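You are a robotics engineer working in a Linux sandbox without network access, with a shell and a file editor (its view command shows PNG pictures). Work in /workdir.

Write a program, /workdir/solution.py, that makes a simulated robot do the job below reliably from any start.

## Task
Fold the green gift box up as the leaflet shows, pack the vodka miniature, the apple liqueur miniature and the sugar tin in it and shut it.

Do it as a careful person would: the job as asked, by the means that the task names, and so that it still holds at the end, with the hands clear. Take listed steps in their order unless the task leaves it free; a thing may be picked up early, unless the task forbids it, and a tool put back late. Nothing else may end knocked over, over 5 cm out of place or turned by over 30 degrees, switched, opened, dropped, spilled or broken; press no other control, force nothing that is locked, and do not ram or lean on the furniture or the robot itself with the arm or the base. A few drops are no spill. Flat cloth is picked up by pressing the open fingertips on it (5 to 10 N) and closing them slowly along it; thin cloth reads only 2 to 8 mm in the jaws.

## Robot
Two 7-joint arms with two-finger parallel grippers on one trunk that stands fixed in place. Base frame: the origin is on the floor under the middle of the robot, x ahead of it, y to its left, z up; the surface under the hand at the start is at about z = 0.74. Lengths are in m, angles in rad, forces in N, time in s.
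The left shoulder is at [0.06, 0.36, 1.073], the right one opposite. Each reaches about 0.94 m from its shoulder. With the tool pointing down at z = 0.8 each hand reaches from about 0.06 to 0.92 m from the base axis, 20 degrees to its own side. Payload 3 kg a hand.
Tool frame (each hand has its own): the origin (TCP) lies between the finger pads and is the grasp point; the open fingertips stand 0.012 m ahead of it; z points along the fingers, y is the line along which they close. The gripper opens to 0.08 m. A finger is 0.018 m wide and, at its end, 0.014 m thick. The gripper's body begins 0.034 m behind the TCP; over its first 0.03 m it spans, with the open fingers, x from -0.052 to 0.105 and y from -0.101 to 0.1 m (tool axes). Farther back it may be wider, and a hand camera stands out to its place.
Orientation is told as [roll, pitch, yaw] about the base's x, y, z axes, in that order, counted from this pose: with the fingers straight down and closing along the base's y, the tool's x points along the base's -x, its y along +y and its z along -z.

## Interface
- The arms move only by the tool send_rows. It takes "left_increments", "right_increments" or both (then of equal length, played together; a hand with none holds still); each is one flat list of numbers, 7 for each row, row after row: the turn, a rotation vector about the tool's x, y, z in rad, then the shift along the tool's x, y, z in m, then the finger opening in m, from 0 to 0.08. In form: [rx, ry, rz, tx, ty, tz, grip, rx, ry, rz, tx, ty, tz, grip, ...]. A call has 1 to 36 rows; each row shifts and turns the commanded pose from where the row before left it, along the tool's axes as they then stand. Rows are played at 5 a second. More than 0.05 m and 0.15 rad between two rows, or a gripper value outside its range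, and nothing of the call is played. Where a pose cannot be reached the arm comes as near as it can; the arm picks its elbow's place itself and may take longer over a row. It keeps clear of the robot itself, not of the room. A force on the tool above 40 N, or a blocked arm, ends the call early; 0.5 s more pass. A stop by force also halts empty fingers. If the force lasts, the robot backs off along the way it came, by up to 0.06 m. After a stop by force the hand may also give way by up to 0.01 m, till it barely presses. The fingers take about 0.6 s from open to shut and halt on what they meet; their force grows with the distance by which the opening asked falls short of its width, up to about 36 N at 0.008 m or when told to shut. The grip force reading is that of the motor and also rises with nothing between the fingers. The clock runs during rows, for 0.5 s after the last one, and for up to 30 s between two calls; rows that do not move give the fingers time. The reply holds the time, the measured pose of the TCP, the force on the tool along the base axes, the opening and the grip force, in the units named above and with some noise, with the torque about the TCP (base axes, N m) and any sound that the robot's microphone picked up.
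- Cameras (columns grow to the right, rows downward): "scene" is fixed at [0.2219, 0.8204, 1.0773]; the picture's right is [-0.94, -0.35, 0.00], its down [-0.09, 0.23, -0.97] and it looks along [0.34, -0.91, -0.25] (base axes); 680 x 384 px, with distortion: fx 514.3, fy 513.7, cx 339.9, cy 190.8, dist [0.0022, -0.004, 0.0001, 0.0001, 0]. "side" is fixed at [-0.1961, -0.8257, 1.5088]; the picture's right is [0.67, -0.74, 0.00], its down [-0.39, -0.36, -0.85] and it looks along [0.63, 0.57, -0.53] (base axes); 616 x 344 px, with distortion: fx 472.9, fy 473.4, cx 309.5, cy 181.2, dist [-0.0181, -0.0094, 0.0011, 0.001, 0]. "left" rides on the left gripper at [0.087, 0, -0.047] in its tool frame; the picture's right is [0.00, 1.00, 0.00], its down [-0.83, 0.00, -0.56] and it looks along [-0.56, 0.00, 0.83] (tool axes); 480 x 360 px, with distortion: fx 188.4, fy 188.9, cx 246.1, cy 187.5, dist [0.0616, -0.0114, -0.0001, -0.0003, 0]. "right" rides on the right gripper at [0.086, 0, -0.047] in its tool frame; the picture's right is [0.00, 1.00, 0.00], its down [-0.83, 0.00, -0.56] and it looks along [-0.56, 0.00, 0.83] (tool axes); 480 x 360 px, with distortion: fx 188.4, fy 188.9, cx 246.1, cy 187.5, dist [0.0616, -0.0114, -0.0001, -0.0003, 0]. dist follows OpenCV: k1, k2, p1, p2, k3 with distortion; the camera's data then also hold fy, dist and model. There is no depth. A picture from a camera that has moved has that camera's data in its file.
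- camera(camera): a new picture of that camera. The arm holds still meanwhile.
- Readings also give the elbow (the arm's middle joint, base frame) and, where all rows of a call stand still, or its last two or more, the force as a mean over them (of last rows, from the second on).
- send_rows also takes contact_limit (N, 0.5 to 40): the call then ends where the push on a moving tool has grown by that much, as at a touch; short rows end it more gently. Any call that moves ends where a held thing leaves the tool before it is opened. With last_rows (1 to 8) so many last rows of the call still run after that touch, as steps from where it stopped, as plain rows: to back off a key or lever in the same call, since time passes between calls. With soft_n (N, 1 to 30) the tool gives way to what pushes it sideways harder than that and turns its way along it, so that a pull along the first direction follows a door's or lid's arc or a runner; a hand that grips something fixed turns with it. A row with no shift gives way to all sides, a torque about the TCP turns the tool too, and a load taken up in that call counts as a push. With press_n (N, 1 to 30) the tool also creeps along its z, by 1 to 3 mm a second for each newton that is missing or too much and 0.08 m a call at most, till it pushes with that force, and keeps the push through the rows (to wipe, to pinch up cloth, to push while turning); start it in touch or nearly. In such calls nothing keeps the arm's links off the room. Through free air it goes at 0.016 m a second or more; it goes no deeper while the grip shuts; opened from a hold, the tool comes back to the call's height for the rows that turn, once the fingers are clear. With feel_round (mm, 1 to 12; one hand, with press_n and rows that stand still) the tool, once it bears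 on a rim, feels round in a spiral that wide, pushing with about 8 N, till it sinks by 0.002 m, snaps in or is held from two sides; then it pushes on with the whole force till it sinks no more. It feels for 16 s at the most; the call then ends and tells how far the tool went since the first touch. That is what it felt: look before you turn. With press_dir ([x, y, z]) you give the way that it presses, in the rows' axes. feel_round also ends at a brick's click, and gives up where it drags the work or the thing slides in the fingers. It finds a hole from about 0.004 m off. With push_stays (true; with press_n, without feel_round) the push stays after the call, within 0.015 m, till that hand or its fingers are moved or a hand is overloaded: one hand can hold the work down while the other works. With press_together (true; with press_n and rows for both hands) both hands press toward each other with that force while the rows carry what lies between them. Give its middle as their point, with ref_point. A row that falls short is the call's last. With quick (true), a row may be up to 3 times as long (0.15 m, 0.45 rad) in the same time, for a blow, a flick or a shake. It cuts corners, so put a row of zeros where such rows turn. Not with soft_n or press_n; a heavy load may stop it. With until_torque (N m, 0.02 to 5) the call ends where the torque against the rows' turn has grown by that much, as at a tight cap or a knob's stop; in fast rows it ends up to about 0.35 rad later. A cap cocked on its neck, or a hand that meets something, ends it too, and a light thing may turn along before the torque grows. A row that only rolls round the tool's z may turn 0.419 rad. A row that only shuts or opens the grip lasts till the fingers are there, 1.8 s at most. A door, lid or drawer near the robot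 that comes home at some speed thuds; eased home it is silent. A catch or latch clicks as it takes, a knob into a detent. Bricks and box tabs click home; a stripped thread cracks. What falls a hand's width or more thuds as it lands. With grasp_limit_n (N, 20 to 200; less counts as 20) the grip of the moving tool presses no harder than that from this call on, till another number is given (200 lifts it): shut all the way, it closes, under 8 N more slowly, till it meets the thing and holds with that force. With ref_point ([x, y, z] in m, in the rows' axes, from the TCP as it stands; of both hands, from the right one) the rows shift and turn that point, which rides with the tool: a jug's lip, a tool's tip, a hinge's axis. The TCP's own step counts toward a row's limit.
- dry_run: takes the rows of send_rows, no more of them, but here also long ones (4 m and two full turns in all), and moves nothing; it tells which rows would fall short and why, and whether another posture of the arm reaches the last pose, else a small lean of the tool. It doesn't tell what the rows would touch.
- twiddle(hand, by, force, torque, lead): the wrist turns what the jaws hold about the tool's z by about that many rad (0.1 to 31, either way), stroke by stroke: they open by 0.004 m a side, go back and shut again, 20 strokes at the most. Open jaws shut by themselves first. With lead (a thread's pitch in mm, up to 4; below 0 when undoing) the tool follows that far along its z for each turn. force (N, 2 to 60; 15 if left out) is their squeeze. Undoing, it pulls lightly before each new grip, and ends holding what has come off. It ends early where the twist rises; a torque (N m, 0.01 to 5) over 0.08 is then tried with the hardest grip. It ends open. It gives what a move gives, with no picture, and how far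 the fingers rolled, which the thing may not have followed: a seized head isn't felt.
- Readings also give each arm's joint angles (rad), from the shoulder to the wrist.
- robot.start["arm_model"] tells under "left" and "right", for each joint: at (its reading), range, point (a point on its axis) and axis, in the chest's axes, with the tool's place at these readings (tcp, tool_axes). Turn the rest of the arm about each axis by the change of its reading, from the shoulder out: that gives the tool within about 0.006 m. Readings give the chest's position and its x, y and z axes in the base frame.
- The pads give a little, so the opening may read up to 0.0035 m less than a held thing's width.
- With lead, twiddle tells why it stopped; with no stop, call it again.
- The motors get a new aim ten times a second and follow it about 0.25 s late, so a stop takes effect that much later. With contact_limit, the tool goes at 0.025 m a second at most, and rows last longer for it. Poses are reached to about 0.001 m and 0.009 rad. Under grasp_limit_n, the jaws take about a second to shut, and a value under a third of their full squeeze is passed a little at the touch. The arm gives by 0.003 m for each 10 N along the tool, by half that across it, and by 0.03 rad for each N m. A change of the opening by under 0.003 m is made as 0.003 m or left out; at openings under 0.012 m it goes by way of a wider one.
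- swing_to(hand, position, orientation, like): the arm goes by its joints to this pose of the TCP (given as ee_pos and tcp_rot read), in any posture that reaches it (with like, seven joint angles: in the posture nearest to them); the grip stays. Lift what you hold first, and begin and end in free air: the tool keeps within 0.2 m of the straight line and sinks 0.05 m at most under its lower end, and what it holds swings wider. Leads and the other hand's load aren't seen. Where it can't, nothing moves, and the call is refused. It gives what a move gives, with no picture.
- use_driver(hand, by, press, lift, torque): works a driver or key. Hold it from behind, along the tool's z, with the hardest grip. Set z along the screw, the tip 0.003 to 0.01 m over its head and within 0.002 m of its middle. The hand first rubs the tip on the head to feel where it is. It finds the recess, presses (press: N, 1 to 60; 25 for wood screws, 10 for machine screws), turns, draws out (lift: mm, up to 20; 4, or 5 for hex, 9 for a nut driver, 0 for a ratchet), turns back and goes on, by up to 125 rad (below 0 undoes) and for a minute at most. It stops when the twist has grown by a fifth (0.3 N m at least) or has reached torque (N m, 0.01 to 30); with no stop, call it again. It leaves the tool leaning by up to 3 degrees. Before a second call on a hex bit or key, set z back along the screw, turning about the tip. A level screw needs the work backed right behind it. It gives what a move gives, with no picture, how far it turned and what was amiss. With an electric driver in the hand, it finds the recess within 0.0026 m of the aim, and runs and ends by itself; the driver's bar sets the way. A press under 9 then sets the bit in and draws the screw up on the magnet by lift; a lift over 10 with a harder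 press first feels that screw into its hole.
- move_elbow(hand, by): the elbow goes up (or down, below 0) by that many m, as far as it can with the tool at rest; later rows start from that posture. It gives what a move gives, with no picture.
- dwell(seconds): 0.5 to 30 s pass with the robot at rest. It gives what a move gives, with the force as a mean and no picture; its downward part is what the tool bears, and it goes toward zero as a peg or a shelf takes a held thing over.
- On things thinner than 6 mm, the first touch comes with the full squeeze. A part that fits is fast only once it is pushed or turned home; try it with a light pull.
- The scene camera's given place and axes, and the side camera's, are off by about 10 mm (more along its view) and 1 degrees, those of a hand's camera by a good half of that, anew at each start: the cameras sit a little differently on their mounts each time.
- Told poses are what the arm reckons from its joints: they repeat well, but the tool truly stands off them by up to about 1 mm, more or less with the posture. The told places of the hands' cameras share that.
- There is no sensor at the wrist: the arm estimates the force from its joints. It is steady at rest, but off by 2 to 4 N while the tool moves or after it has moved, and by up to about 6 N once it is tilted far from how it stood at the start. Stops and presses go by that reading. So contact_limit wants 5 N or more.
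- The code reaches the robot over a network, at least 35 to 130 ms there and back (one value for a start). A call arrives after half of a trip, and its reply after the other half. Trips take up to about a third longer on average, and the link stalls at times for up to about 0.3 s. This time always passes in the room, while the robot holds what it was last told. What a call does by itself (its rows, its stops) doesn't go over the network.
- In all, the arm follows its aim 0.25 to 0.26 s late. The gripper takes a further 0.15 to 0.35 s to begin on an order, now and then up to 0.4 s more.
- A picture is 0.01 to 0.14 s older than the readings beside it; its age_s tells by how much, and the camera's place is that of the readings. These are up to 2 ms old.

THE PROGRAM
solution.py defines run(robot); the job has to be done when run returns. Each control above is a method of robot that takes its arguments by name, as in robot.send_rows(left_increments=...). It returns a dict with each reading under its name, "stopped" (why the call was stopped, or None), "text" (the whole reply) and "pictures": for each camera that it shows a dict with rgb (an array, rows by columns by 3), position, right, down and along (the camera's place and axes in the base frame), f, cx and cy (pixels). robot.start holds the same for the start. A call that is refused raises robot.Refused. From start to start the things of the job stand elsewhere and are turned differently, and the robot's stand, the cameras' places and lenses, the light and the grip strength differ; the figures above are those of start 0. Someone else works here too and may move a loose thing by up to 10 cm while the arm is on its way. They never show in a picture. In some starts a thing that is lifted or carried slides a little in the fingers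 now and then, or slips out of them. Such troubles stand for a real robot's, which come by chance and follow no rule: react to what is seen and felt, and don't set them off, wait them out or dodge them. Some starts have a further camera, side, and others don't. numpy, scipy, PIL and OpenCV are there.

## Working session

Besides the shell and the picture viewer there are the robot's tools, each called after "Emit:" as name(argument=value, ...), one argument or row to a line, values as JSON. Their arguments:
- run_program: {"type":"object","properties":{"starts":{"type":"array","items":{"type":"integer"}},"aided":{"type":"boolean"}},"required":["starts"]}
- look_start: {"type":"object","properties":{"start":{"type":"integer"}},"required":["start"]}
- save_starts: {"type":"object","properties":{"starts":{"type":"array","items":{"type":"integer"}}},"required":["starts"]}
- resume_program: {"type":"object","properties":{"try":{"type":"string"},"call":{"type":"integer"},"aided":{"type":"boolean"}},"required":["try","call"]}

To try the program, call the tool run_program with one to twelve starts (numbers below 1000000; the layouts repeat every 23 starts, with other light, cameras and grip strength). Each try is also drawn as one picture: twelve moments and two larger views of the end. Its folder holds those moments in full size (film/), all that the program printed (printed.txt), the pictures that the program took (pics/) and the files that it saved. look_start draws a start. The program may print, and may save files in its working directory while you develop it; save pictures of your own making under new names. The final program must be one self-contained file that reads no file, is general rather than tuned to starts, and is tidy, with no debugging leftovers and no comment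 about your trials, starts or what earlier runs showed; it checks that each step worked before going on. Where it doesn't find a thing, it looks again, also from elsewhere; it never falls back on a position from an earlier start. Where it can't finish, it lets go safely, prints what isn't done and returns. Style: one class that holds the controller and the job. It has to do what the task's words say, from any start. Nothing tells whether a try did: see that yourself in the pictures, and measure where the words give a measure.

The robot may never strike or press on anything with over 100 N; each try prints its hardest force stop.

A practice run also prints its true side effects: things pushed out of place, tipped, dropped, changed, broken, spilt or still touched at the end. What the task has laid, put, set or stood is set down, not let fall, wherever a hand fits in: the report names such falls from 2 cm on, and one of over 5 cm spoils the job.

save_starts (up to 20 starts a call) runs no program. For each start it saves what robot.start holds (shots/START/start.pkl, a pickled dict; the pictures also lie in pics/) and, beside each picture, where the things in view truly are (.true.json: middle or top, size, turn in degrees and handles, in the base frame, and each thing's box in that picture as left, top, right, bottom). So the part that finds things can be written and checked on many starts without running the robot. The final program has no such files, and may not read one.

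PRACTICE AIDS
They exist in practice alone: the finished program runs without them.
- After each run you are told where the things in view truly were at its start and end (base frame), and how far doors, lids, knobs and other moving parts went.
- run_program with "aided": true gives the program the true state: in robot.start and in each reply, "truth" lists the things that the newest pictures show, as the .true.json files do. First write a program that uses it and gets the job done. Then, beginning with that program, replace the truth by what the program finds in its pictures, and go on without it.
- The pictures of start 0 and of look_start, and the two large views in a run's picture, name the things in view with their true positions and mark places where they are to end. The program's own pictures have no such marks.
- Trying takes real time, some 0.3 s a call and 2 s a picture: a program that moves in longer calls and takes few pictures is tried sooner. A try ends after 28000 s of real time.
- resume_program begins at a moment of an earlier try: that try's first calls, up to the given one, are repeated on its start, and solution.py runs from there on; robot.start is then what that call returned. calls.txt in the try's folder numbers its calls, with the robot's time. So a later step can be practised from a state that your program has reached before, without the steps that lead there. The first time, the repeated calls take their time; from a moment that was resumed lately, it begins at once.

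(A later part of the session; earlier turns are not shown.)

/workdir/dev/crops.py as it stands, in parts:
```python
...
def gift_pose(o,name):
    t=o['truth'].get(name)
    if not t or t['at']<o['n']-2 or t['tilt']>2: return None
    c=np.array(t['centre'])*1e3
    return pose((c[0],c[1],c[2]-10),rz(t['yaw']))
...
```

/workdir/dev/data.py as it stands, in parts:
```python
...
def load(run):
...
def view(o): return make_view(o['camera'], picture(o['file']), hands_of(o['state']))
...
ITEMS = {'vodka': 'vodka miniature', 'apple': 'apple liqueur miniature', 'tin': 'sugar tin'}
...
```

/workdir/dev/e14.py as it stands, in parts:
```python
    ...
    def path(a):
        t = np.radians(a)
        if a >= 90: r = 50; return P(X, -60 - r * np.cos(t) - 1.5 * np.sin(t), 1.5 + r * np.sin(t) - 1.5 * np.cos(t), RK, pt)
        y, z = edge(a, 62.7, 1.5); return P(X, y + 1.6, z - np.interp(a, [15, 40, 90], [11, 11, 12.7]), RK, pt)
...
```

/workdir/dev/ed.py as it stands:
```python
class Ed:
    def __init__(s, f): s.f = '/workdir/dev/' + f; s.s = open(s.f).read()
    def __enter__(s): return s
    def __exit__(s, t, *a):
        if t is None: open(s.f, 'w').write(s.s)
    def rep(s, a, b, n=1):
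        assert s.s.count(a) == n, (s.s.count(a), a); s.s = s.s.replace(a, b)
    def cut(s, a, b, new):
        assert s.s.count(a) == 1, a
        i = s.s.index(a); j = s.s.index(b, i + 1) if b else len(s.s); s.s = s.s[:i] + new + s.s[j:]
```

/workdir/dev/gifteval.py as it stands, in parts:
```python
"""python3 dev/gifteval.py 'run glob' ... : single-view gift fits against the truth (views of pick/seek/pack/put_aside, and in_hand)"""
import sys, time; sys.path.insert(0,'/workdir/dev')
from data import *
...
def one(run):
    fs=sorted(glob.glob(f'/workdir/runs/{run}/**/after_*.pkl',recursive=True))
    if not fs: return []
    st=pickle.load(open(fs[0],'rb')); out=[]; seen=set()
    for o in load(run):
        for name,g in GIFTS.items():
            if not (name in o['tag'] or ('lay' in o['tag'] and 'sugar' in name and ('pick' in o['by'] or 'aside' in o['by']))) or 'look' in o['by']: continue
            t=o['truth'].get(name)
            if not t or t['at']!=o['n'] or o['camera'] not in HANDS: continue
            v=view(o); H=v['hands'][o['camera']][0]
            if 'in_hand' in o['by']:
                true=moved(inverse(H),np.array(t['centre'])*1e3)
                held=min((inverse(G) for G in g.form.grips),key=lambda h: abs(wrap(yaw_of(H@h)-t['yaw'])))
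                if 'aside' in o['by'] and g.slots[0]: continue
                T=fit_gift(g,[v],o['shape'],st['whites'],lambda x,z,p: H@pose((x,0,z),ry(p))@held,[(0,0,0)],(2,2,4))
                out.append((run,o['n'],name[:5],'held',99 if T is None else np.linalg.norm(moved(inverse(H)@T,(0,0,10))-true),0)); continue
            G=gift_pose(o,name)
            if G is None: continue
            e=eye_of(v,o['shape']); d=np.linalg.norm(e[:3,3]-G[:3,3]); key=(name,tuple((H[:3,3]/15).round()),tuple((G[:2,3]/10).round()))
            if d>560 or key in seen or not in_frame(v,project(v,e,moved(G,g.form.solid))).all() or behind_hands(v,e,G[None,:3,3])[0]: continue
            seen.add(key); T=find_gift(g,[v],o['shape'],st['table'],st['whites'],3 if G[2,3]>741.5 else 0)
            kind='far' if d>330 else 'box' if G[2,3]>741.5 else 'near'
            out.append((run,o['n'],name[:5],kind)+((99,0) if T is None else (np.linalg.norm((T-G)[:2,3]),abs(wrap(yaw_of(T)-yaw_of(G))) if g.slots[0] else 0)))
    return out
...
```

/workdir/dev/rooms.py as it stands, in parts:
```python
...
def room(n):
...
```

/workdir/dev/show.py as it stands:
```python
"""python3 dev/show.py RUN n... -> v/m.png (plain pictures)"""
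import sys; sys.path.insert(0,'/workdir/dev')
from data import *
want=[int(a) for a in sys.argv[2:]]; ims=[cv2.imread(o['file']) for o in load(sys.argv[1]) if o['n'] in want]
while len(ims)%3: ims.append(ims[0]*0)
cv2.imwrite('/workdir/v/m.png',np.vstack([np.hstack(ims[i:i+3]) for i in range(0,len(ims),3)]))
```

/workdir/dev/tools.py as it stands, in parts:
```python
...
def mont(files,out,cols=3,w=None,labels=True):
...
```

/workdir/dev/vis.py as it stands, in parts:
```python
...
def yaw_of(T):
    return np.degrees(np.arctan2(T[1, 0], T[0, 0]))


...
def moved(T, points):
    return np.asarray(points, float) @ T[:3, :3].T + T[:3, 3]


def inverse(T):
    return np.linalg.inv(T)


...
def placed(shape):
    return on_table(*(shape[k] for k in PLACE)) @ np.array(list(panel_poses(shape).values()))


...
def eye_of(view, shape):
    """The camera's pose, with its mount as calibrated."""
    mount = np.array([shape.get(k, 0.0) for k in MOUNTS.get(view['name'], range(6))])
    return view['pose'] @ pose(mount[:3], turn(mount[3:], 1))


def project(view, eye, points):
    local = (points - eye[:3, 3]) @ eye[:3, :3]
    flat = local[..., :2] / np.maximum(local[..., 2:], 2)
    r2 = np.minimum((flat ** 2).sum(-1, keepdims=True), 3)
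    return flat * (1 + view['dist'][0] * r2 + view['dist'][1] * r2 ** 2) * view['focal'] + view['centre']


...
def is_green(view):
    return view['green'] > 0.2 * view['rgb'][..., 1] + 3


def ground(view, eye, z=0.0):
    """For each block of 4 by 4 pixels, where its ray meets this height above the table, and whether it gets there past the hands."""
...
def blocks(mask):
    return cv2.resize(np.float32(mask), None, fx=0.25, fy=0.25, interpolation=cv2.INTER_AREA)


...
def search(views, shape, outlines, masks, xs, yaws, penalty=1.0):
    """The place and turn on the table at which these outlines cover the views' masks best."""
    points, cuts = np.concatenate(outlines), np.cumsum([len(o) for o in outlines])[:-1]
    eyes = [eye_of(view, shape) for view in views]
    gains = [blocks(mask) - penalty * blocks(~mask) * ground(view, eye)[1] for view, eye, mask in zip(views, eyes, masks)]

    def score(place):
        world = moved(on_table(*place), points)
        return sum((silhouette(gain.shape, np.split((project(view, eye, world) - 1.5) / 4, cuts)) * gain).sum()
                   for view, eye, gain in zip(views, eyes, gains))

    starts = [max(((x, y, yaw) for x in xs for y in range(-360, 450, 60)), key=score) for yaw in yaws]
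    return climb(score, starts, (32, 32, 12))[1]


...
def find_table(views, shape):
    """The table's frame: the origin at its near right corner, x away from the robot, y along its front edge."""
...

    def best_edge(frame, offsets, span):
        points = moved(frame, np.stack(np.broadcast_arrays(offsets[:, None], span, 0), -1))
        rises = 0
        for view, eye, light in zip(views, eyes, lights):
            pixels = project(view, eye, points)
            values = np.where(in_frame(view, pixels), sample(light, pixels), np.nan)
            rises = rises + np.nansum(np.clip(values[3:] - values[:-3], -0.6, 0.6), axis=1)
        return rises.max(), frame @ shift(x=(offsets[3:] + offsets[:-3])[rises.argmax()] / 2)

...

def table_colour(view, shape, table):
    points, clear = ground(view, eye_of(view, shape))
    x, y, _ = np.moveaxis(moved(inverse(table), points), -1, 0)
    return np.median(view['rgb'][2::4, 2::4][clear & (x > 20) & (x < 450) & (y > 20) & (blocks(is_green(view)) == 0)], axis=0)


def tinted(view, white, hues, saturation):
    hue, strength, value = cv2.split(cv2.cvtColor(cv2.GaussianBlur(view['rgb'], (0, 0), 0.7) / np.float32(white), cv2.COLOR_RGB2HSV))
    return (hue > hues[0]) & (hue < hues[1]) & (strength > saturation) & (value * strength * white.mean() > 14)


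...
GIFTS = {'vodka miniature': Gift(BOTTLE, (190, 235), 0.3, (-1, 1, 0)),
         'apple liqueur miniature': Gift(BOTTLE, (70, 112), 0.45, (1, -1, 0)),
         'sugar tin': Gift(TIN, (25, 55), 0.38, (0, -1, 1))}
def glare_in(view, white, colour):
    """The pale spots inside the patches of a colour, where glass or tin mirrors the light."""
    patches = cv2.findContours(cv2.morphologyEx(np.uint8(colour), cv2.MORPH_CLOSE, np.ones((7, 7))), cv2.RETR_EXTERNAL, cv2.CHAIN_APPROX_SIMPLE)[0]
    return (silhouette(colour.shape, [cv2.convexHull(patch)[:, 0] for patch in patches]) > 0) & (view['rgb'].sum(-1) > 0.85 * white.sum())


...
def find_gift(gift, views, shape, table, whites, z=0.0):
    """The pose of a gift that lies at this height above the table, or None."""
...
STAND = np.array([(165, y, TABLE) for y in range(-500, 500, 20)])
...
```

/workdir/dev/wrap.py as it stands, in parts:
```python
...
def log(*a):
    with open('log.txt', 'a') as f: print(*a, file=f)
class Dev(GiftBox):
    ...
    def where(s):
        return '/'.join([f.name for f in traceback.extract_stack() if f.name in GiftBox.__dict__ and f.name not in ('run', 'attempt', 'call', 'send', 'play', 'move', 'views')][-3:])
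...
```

View /workdir/v/m.png

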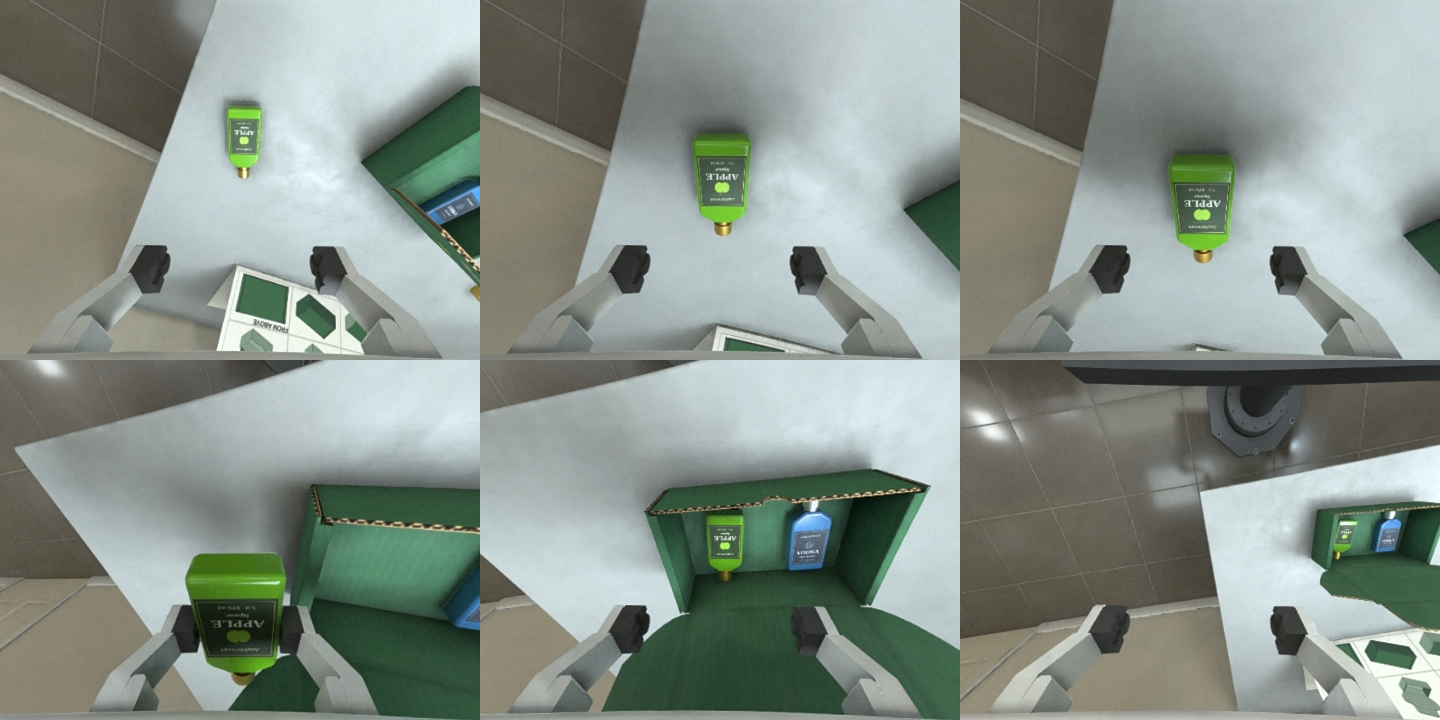

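```bash
cd /workdir && cat > dev/gm.py <<'E'
"""python3 dev/gm.py RUN gift n... -> masks and fit"""
import sys; sys.path.insert(0,'/workdir/dev')
from data import *
from crops import gift_pose
run=sys.argv[1]; name=ITEMS[sys.argv[2]]; g=GIFTS[name]; want=[int(a) for a in sys.argv[3:]]
st=pickle.load(open(f'/workdir/runs/{run}/after_0.pkl','rb')); print(st['whites']); ims=[]
for o in load(run):
    if o['n'] not in want: continue
    v=view(o); e=eye_of(v,o['shape']); G=gift_pose(o,name); w=st['whites'][v['name']]
    T=find_gift(g,[v],o['shape'],st['table'],st['whites'],3 if G[2,3]>741.5 else 0)
    col=tinted(v,w,g.hues,g.saturation); m=np.dstack([col,glare_in(v,w,col),v['rgb'].sum(-1)<.75*w.sum()]).astype('u1')*200
    P=project(v,e,moved(G,g.form.solid)); c=(P.min(0)+P.max(0))/2; z=150/(np.ptp(P,axis=0).max()*0.8); M=np.array([[z,0,150-z*c[0]],[0,z,150-z*c[1]]]); two=[]
    for src in (np.uint8(v['rgb'][...,::-1]),m):
        im=cv2.warpAffine(src,M,(300,300))
        for X,cl in ((G,(255,255,255)),(T,(0,255,255))):
            if X is not None:
                for pts in [cv2.convexHull(np.float32(project(v,e,moved(X,g.form.body))))[:,0]]+[project(v,e,moved(X,l)) for l in g.form.labels]: cv2.polylines(im,[np.int32((pts-c)*z+150)],True,cl,1)
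        two.append(im)
    ims.append(np.vstack(two))
cv2.imwrite('/workdir/v/m.png',np.hstack(ims))
E
python3 dev/gm.py 075_start119 apple 254 256 258 271 277
```

```text
{'left': array([208., 214., 203.], dtype=float32), 'right': array([85., 85., 81.], dtype=float32)}/workdir/dev/gm.py:6: DeprecationWarning: Pickle, copy, and deepcopy support will be removed from itertools in Python 3.14.
  st=pickle.load(open(f'/workdir/runs/{run}/after_0.pkl','rb')); print(st['whites']); ims=[]
```

View /workdir/v/m.png

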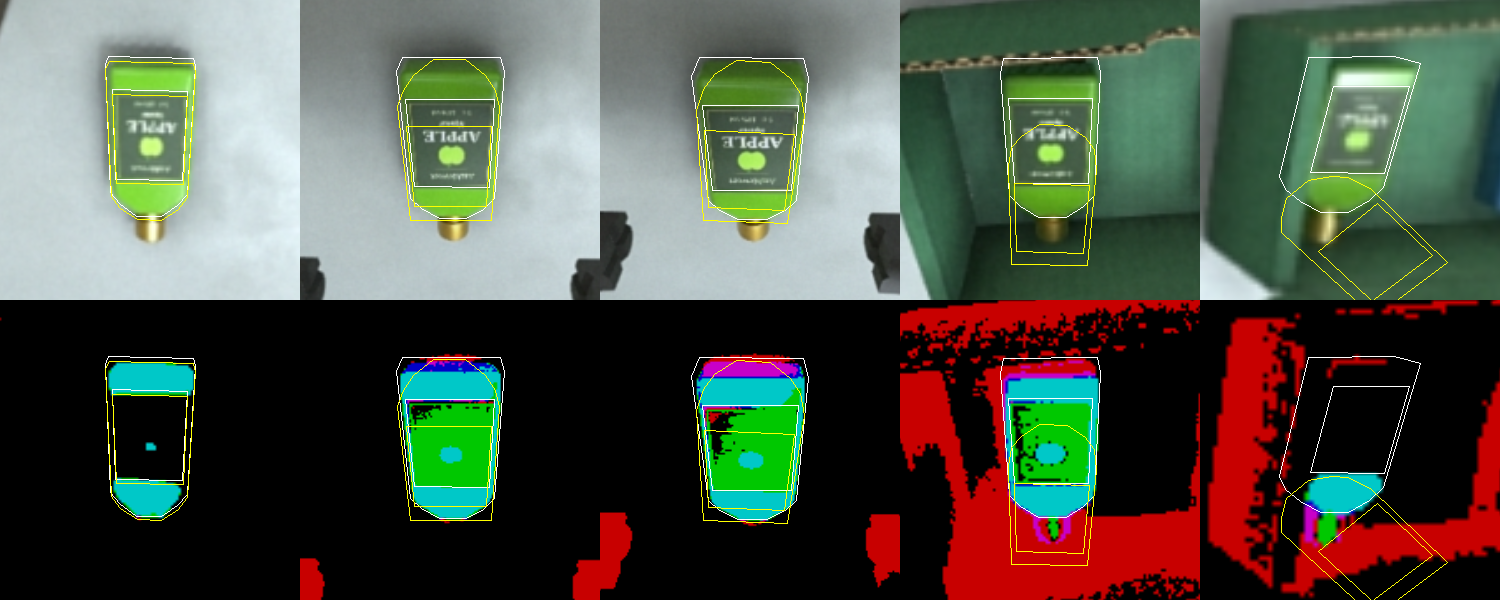

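```bash
cd /workdir && cat dev/rooms.py | head -40; cat > /tmp/t.py <<'E'
import sys,warnings; warnings.simplefilter('ignore'); sys.path.insert(0,'/workdir/dev')
from data import *
import rooms
np.set_printoptions(precision=0,suppress=True)
for f in sorted(glob.glob('/workdir/runs/0[67]*/after_0.pkl')):
    run=f.split('/')[-2]; n=int(run.split('start')[1])%23
    try: st=pickle.load(open(f,'rb'))
    except Exception as e: print(run,e); continue
    r=rooms.room(n); p=lambda T: np.array([T[0,3],T[1,3],yaw_of(T)])
    print(run,n,p(st['table']),p(r['table']),'leaf',p(st['leaflet'])-p(r['leaflet']),*st['whites'].values())
E
python3 /tmp/t.py; python3 dev/show.py 075_start119 4 5 6 7 8 9 10 11
```

```text
"""Table, leaflet, blank and gifts for the 23 layouts (from start pictures + truth); draws the planned routes."""
import sys, os, time; sys.path.insert(0,'/workdir/dev')
from data import *; from tools import mont; from lay import truth
def room(n):
    f=f'/workdir/dev/rooms/{n}.pkl'
    if os.path.exists(f): return pickle.load(open(f,'rb'))
    st=pickle.load(open(f'/workdir/shots/{n}/start.pkl','rb')); t=truth(n); b=t['green gift box']
    V={c:make_view(c,p,hands_of(st)) for c,p in st['pictures'].items()}
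    s=dict(x=b['centre'][0]*1e3,y=b['centre'][1]*1e3,yaw=b['yaw'])
    tb=find_table([V[c] for c in ('scene','side') if c in V],s); wh={c:table_colour(V[c],s,tb) for c in HANDS}
    r=dict(shape=s,table=tb,leaflet=find_leaflet([V[h] for h in HANDS],s,wh),gifts={k:on_table(*np.array(t[k]['centre'][:2])*1e3,t[k]['yaw']) for k in GIFTS})
    os.makedirs('/workdir/dev/rooms',exist_ok=True); pickle.dump(r,open(f,'wb')); return r
if __name__=='__main__':
    ims=[]
    for n in range(23):
        r=room(n); s=r['shape']; t0=time.time(); hub=np.array([*(placed(s)[0]@HUB)[:2,3],s['yaw']])
        route,way=plan_route(hub,r['table'],r['leaflet'],r['gifts'])
        print(n,route.round().astype(int).tolist(),[w[0] for w in way],round(time.time()-t0,1))
        im=np.full((250,320,3),255,'u1')
        def q(P): return np.int32(np.c_[(700-P[:,1])/4,(1100-P[:,0])/4])
        cv2.polylines(im,[q(moved(r['table'],[(900,0,0),(0,0,0),(0,1300,0)]))],False,(0,0,0))
        for p,c in zip(route,[(200,230,200),(230,200,200),(230,200,200)][:len(route)-1]+[(0,150,0)]):
            cv2.polylines(im,[q(moved(on_table(*p)@inverse(HUB),o)) for o in outlines_of({})],True,c) if c!=(200,230,200) else [cv2.fillPoly(im,[q(moved(on_table(*p)@inverse(HUB),o))],c) for o in outlines_of({})]
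        for p in q(moved(r['leaflet'],TENT_FOOT)): cv2.circle(im,tuple(p),1,(0,0,255),-1)
        for k,T in r['gifts'].items(): cv2.fillPoly(im,[cv2.convexHull(q(moved(T,GIFTS[k].form.solid)))],(255,0,255) if k in way else (255,120,0))
        cv2.putText(im,str(n),(5,20),0,.7,(0,0,0),2); ims.append(im)
    mont(ims,'/workdir/v/m.png',6,320)
061_start11 11 [ 245. -199.    4.] [ 245. -199.    4.] leaf [-4. -2. -4.] [191. 194. 180.] [228. 200. 171.]
061_start20 20 [ 184. -446.    0.] [ 233. -427.   -6.] leaf [ 0. -2. -1.] [193. 191. 180.] [206. 203. 196.]
061_start22 22 [ 239. -280.  -10.] [ 240. -272.  -10.] leaf [-3.  0.  1.] [184. 189. 180.] [185. 184. 180.]
061_start3 3 [ 175. -446.  -12.] [ 175. -442.  -12.] leaf [ 2.  4. -0.] [170. 167. 160.] [164. 157. 147.]
061_start5 5 [ 359. -241.    7.] [ 358. -237.    7.] leaf [-2. -2. -1.] [211. 194. 183.] [233. 233. 231.]
069_start0 0 [ 375. -388.    1.] [ 375. -388.    1.] leaf [-10.  -2.   5.] [179. 190. 195.] [210. 210. 209.]
069_start10 10 [ 355. -292.    6.] [ 324. -174.    5.] leaf [15.  4.  4.] [189. 194. 183.] [200. 203. 195.]
069_start11 11 [ 245. -199.    4.] [ 245. -199.    4.] leaf [-4. -2. -2.] [192. 194. 180.] [229. 201. 171.]
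069_start20 20 [ 184. -446.    0.] [ 233. -427.   -6.] leaf [-2.  4. -0.] [193. 191. 180.] [205. 203. 196.]
069_start21 21 [ 224. -366.  -15.] [ 221. -364.  -15.] leaf [-1. -2. -1.] [151. 155. 150.] [176. 185. 183.]
069_start22 22 [ 241. -282.  -10.] [ 240. -272.  -10.] leaf [ 5.  0. -1.] [185. 190. 181.] [184. 183. 180.]
069_start3 3 [ 175. -446.  -12.] [ 175. -442.  -12.] leaf [ 0.  4. -0.] [170. 167. 160.] [164. 158. 147.]
069_start5 5 [ 359. -241.    7.] [ 358. -237.    7.] leaf [-2. -2. -1.] [211. 194. 183.] [232. 233. 231.]
070_start1 1 [ 361. -349.    7.] [ 359. -339.    8.] leaf [-9. -6.  0.] [217. 211. 193.] [255. 253. 232.]
070_start11 11 [ 243. -198.    3.] [ 245. -199.    4.] leaf [-4. -2. -3.] [191. 194. 180.] [228. 200. 171.]
070_start17 17 [ 184. -282.    0.] [ 317. -273.    8.] leaf [-4. 10.  1.] [175. 175. 164.] [185. 181. 164.]
070_start2 2 [ 294. -339.   -7.] [ 285. -350.   -7.] leaf [3. 4. 0.] [214. 227. 225.] [193. 193. 180.]
070_start21 21 [ 221. -364.  -15.] [ 221. -364.  -15.] leaf [ 0. -2. -0.] [151. 155. 149.] [176. 185. 183.]
070_start4 4 [ 188. -234.    0.] [ 379. -225.   10.] leaf [ 5.  4. -3.] [149. 163. 163.] [73. 73. 71.]
070_start6 6 [ 391. -392.   -2.] [ 387. -403.   -3.] leaf [17.  2.  2.] [202. 198. 182.] [254. 254. 244.]
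070_start7 7 [ 394. -347.    6.] [ 411. -384.    6.] leaf [-3.  4. -4.] [171. 175. 170.] [201. 198. 190.]
074_start100 8 [ 290. -323.   -2.] [ 206. -401.   -2.] leaf [-7.  6.  1.] [168. 167. 158.] [187. 180. 166.]
074_start101 9 [ 184. -266.    0.] [ 273. -236.   -6.] leaf [-2.  6.  0.] [176. 178. 173.] [ 99. 113. 116.]
074_start102 10 [ 353. -295.    6.] [ 324. -174.    5.] leaf [14. -6.  6.] [194. 188. 175.] [251. 246. 230.]
074_start103 11 [ 247. -197.    3.] [ 245. -199.    4.] leaf [ 0.  6. -1.] [160. 167. 172.] [203. 216. 227.]
074_start104 12 [ 184. -398.    0.] [ 212. -364.  -10.] leaf [18. 12. -5.] [138. 140. 135.] [189. 203. 203.]
074_start105 13 [ 328. -283.  -10.] [ 318. -307.  -10.] leaf [13.  2. -1.] [190. 189. 179.] [226. 234. 229.]
074_start106 14 [ 298. -377.   -4.] [ 319. -388.   -4.] leaf [ 4.  0. -3.] [163. 164. 161.] [171. 177. 185.]
074_start107 15 [ 382. -275.    4.] [ 355. -245.    2.] leaf [17.  0.  5.] [199. 195. 183.] [238. 233. 223.]
075_start108 16 [ 326. -247.    0.] [ 326. -251.    0.] leaf [ 3.  0. -3.] [162. 165. 158.] [185. 188. 181.]
075_start110 18 [ 320. -291.  -10.] [ 320. -295.  -10.] leaf [ 4. -2. -3.] [161. 171. 173.] [166. 173. 175.]
075_start111 19 [ 390. -259.   14.] [ 391. -265.   15.] leaf [ 4. -4.  0.] [173. 173. 163.] [180. 177. 175.]
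075_start119 4 [ 188. -238.    0.] [ 379. -225.   10.] leaf [ 0.  4. -4.] [208. 214. 203.] [85. 85. 81.]
075_start122 7 [ 394. -347.    6.] [ 411. -384.    6.] leaf [ 7.  2. -6.] [196. 196. 190.] [217. 230. 234.]
075_start124 9 [ 186. -272.    0.] [ 273. -236.   -6.] leaf [-8.  8. -1.] [176. 183. 181.] [122. 141. 136.]
075_start126 11 [ 244. -195.    4.] [ 245. -199.    4.] leaf [ 0.  2. -2.] [181. 189. 186.] [182. 187. 185.]
```

View /workdir/v/m.png

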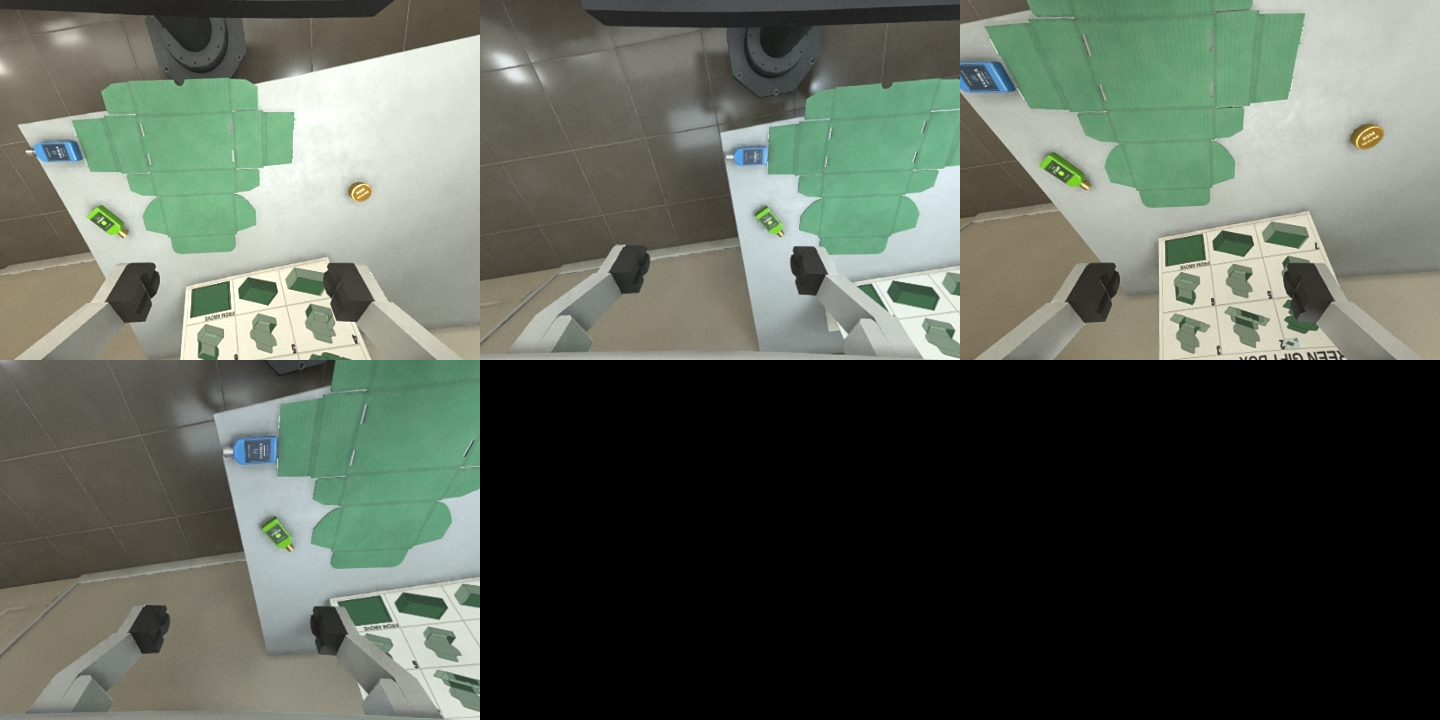

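```bash
cd /workdir/dev && python3 - <<'E'
from ed import Ed
with Ed('vis.py') as e:
    e.cut("""    eyes = [eye_of(view, shape) for view in views]
    lights = [np.where(""","    def best_edge", '''    eyes, lights = [eye_of(view, shape) for view in views], []
    for view, eye in zip(views, eyes):
        points, clear = ground(view, eye)
        clear &= points[..., 0] > STAND[0, 0] + 40
        lights.append(np.where(clear.repeat(4, 0).repeat(4, 1) & ~is_green(view), np.log(view['rgb'].mean(-1) + 10), np.float32('nan')))

''')
    e.cut("def table_colour(","def tinted(", '''def table_colour(view, shape, table):
    """How this camera shows the bare table round the blank."""
    points, clear = ground(view, eye_of(view, shape))
    clear &= (moved(inverse(table), points)[..., :2].min(-1) > 20) & (np.linalg.norm(points - placed(shape)[0, :3, 3], axis=-1) < 330)
    return np.median(view['rgb'][2::4, 2::4][clear & (blocks(is_green(view)) == 0)], axis=0)


''')
E
cat > tableeval.py <<'E'
import sys,warnings; warnings.simplefilter('ignore'); sys.path.insert(0,'/workdir/dev')
from data import *
from tools import mont
np.set_printoptions(precision=0,suppress=True); ims={}
for f in sorted(glob.glob('/workdir/runs/0[67]*/after_0.pkl'),key=lambda f:int(f.split('/')[-2].split('start')[1])%23):
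    run=f.split('/')[-2]; n=int(run.split('start')[1])%23
    st=pickle.load(open(f,'rb')); V=[view(o) for o in load(run)[:2]]; T=find_table(V,st['shape']); p=lambda T: np.array([T[0,3],T[1,3],yaw_of(T)])
    W=[table_colour(v,st['shape'],T) for v in V]
    print(run,n,p(T),p(T)-p(st['table']),*[w-st['whites'][v['name']] for w,v in zip(W,V)]) if np.abs(p(T)-p(st['table'])).max()>5 or max(np.abs(w-st['whites'][v['name']]).max() for w,v in zip(W,V))>8 else 0
    two=[]
    for v in V:
        im=np.uint8(v['rgb'][...,::-1]).copy(); P=moved(T,[(x,0,0) for x in range(500,0,-50)]+[(0,y,0) for y in range(0,1000,50)])
        cv2.polylines(im,[np.int32(project(v,eye_of(v,st['shape']),P))],False,(0,0,255),2); two.append(im[:260])
    ims[n]=np.hstack(two); cv2.putText(ims[n],str(n),(5,40),0,1.4,(0,255,255),3)
mont([ims[n] for n in sorted(ims)],'/workdir/v/m.png',3,520)
E
python3 tableeval.py
```

```text
070_start1 1 [ 361. -349.    7.] [0. 0. 0.] [12. 12. 11.] [0. 1. 2.]
070_start2 2 [ 294. -339.   -7.] [0. 0. 0.] [10. 10. 11.] [4. 4. 4.]
061_start3 3 [ 175. -442.  -12.] [1. 4. 0.] [14. 14. 13.] [0. 1. 1.]
069_start3 3 [ 175. -446.  -12.] [0. 0. 0.] [15. 15. 14.] [1. 1. 1.]
075_start119 4 [ 372. -241.   10.] [184.  -3.  10.] [18. 17. 19.] [118. 132. 139.]
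070_start4 4 [ 372. -241.   10.] [184.  -7.  10.] [13. 14. 15.] [ 97. 111. 120.]
070_start6 6 [ 391. -392.   -2.] [0. 0. 0.] [13. 11.  9.] [1. 1. 7.]
075_start122 7 [ 394. -347.    6.] [0. 0. 0.] [10. 11. 11.] [7. 7. 7.]
070_start7 7 [ 394. -347.    6.] [0. 0. 0.] [13. 13. 13.] [7. 6. 6.]
074_start101 9 [ 267. -254.   -5.] [83. 12. -5.] [20. 21. 20.] [58. 48. 41.]
075_start124 9 [ 263. -254.   -5.] [76. 19. -6.] [21. 22. 20.] [65. 45. 48.]
074_start103 11 [ 241. -196.    2.] [-6.  2. -1.] [2. 3. 4.] [-1. -2. -3.]
074_start104 12 [ 241. -368.   -9.] [57. 30. -9.] [58. 64. 69.] [21. 19. 19.]
074_start105 13 [ 328. -283.  -10.] [0. 0. 0.] [11. 11. 11.] [7. 8. 9.]
074_start106 14 [ 298. -377.   -4.] [0. 0. 0.] [ 8.  9. 10.] [5. 4. 5.]
074_start107 15 [ 382. -275.    4.] [0. 0. 0.] [11.  9.  8.] [3. 4. 4.]
070_start17 17 [ 311. -301.    9.] [127. -19.   9.] [4. 4. 3.] [9. 8. 6.]
075_start110 18 [ 320. -291.  -10.] [0. 0. 0.] [1. 1. 4.] [ 7.  8. 10.]
069_start20 20 [ 234. -423.   -6.] [50. 23. -6.] [11. 12. 18.] [5. 5. 5.]
061_start20 20 [ 234. -423.   -6.] [50. 23. -6.] [11. 12. 17.] [5. 6. 6.]
069_start21 21 [ 224. -366.  -15.] [0. 0. 0.] [4. 4. 3.] [8. 8. 9.]
070_start21 21 [ 221. -364.  -15.] [0. 0. 0.] [4. 4. 4.] [8. 8. 9.]
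```

View /workdir/v/m.png

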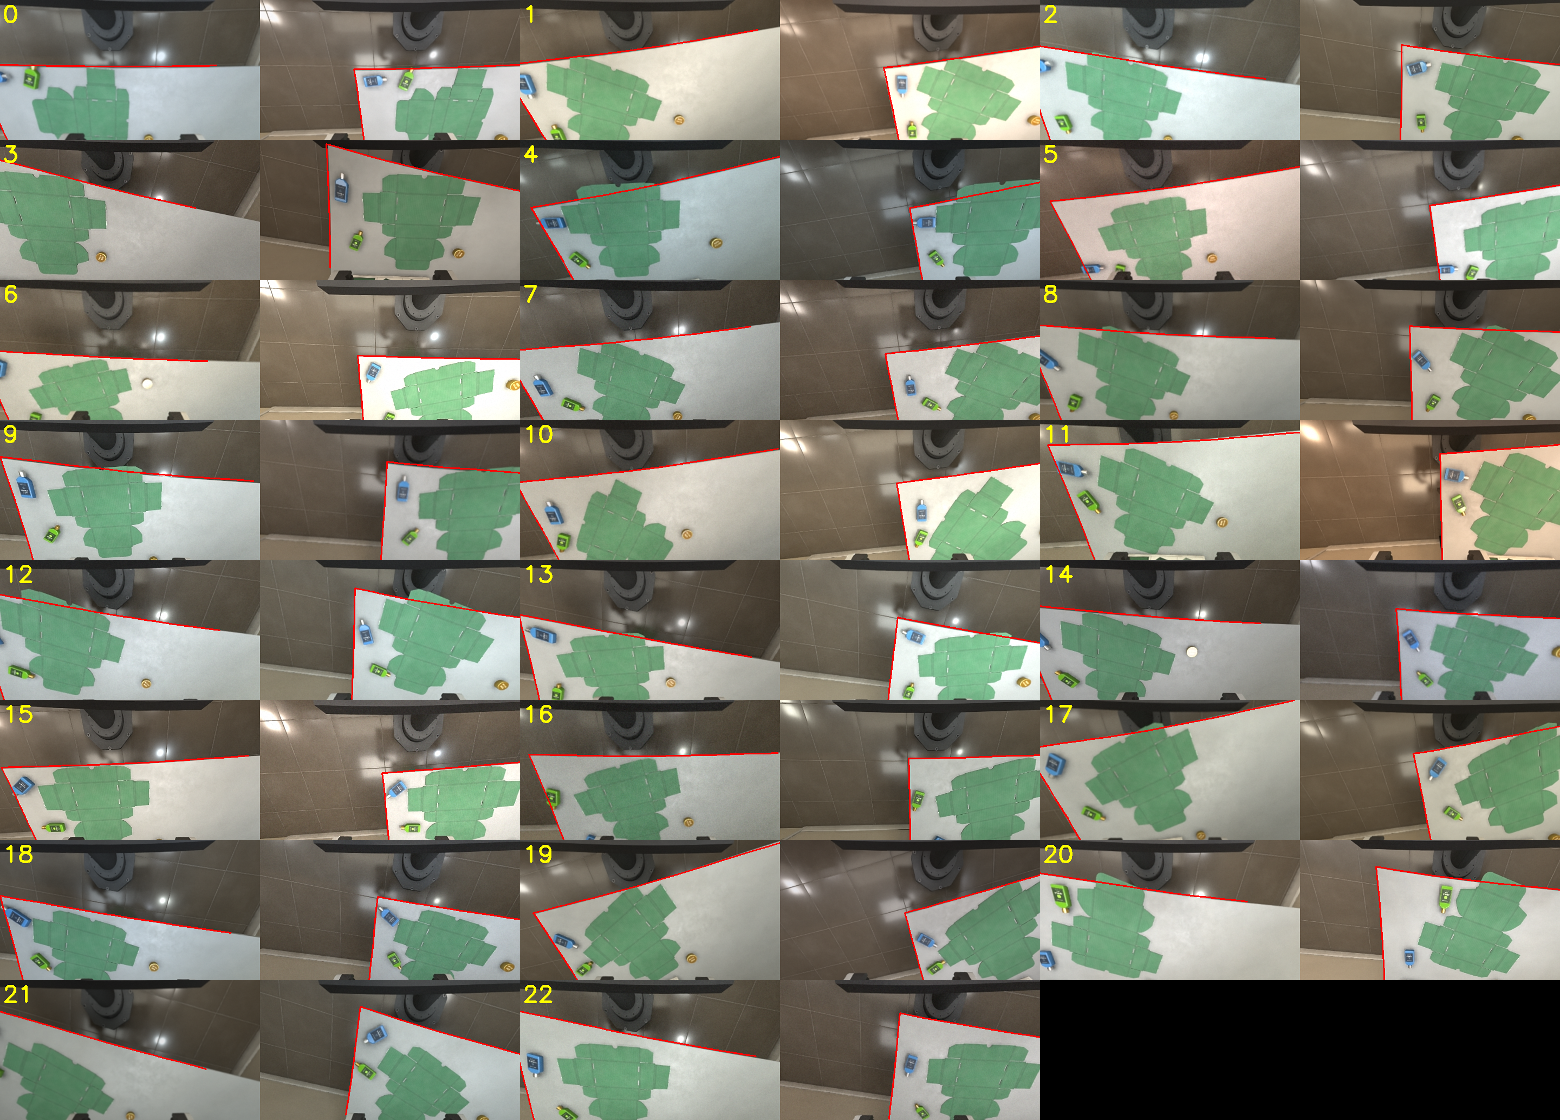

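```bash
cd /workdir/dev && python3 - <<'E'
from ed import Ed
with Ed('gifteval.py') as e:
    e.rep("""out=[]; seen=set()
""","""out=[]; seen=set()
    V=[view(o) for o in load(run)[:2]]; st['table']=find_table(V,st['shape']); st['whites']={v['name']:table_colour(v,st['shape'],st['table']) for v in V}
""")
    e.rep("import sys, time;","import sys, time, warnings; warnings.simplefilter('ignore');")
with Ed('gm.py') as e:
    e.rep("print(st['whites']);","V=[view(o) for o in load(run)[:2]]; st['table']=find_table(V,st['shape']); st['whites']={v['name']:table_colour(v,st['shape'],st['table']) for v in V};")
    e.rep("import sys;","import sys, warnings; warnings.simplefilter('ignore');")
E
cd ..; python3 dev/gifteval.py '069*' '070*' '074*' '075*'
```

```text
far: vodka 29 bad 0 mean [1.8 2. ] max [4. 5.] | apple 25 bad 3 mean [2.9 3.4] max [8.1 8. ] | sugar 14 bad 3 mean [3.9 0. ] max [6.1 0. ] | 
near: vodka 71 bad 0 mean [1.4 0.9] max [2.6 3. ] | apple 60 bad 1 mean [1.4 1.3] max [4.3 4. ] | sugar 59 bad 9 mean [1.7 0. ] max [3.4 0. ] | 
box: vodka 26 bad 0 mean [1.6 0.6] max [3.4 2. ] | apple 26 bad 1 mean [1.3 0.5] max [2.9 2. ] | sugar 24 bad 0 mean [5.1 0. ] max [7.9 0. ] | 
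held: vodka 26 bad 0 mean [2.2 0. ] max [4.3 0. ] | apple 25 bad 0 mean [2.5 0. ] max [4.6 0. ] | sugar 27 bad 0 mean [1.5 0. ] max [3.1 0. ] | 
[('0693', 427, 'sugar', 'box', 6, 0), ('0701', 286, 'apple', 'far', 27, 178), ('0701', 350, 'sugar', 'box', 7, 0), ('07011', 328, 'apple', 'far', 99, 0), ('07011', 360, 'sugar', 'near', 99, 0), ('0706', 299, 'sugar', 'far', 99, 0), ('0706', 306, 'sugar', 'near', 99, 0), ('0706', 321, 'sugar', 'box', 5, 0), ('074100', 292, 'sugar', 'box', 5, 0), ('074101', 296, 'sugar', 'box', 6, 0), ('074102', 312, 'sugar', 'near', 99, 0), ('074102', 327, 'sugar', 'box', 8, 0), ('074104', 277, 'apple', 'near', 28, 180), ('074104', 305, 'sugar', 'near', 99, 0), ('074104', 318, 'sugar', 'far', 99, 0), ('074104', 325, 'sugar', 'near', 99, 0), ('074105', 276, 'sugar', 'near', 99, 0), ('074106', 282, 'sugar', 'far', 99, 0), ('074106', 289, 'sugar', 'near', 99, 0), ('075108', 313, 'sugar', 'box', 6, 0), ('075110', 277, 'sugar', 'near', 99, 0), ('075110', 292, 'sugar', 'box', 6, 0), ('075111', 339, 'sugar', 'box', 5, 0), ('075119', 295, 'apple', 'box', 25, 175), ('075122', 293, 'sugar', 'box', 6, 0), ('075124', 293, 'sugar', 'box', 6, 0), ('075126', 253, 'apple', 'far', 99, 0), ('075126', 285, 'sugar', 'near', 99, 0)] 40
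```

```bash
cd /workdir && cat > dev/gm.py <<'E'
"""python3 dev/gm.py RUN:gift:n ... -> masks and fit"""
import sys, warnings; warnings.simplefilter('ignore'); sys.path.insert(0,'/workdir/dev')
from data import *
from crops import gift_pose
ims=[]; S=200
for a in sys.argv[1:]:
    run,name,n=a.split(':'); run=run[:3]+'_start'+run[3:]; name=ITEMS[name]; g=GIFTS[name]; O=load(run)
    st=pickle.load(open(f'/workdir/runs/{run}/after_0.pkl','rb')); V=[view(o) for o in O[:2]]; st['table']=find_table(V,st['shape']); st['whites']={v['name']:table_colour(v,st['shape'],st['table']) for v in V}
    o=[o for o in O if o['n']==int(n)][0]
    v=view(o); e=eye_of(v,o['shape']); G=gift_pose(o,name); w=st['whites'][v['name']]
    T=find_gift(g,[v],o['shape'],st['table'],st['whites'],3 if G[2,3]>741.5 else 0)
    col=tinted(v,w,g.hues,g.saturation); m=np.dstack([col,glare_in(v,w,col),v['rgb'].sum(-1)<.75*w.sum()]).astype('u1')*200
    P=project(v,e,moved(G,g.form.solid)); c=(P.min(0)+P.max(0))/2; z=S/2/(np.ptp(P,axis=0).max()*0.8); M=np.array([[z,0,S/2-z*c[0]],[0,z,S/2-z*c[1]]]); two=[]
    for src in (np.uint8(v['rgb'][...,::-1]),m):
        im=cv2.warpAffine(src,M,(S,S))
        for X,cl in ((G,(255,255,255)),(T,(0,255,255))):
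            if X is not None and src is m:
                for pts in [cv2.convexHull(np.float32(project(v,e,moved(X,g.form.body))))[:,0]]+[project(v,e,moved(X,l)) for l in g.form.labels]: cv2.polylines(im,[np.int32((pts-c)*z+S/2)],True,cl,1)
        two.append(im)
    ims.append(np.vstack(two))
while len(ims)%7 and len(ims)>7: ims.append(ims[0]*0)
cv2.imwrite('/workdir/v/m.png',np.vstack([np.hstack(ims[i:i+7]) for i in range(0,len(ims),7)]))
E
python3 dev/gm.py 0701:apple:286 07011:apple:328 074104:apple:277 075119:apple:295 075126:apple:253 07011:tin:360 0706:tin:299 0706:tin:306 074102:tin:312 074104:tin:305 074104:tin:318 074106:tin:289 075110:tin:277 074102:tin:327
```

```text
(no output)
```

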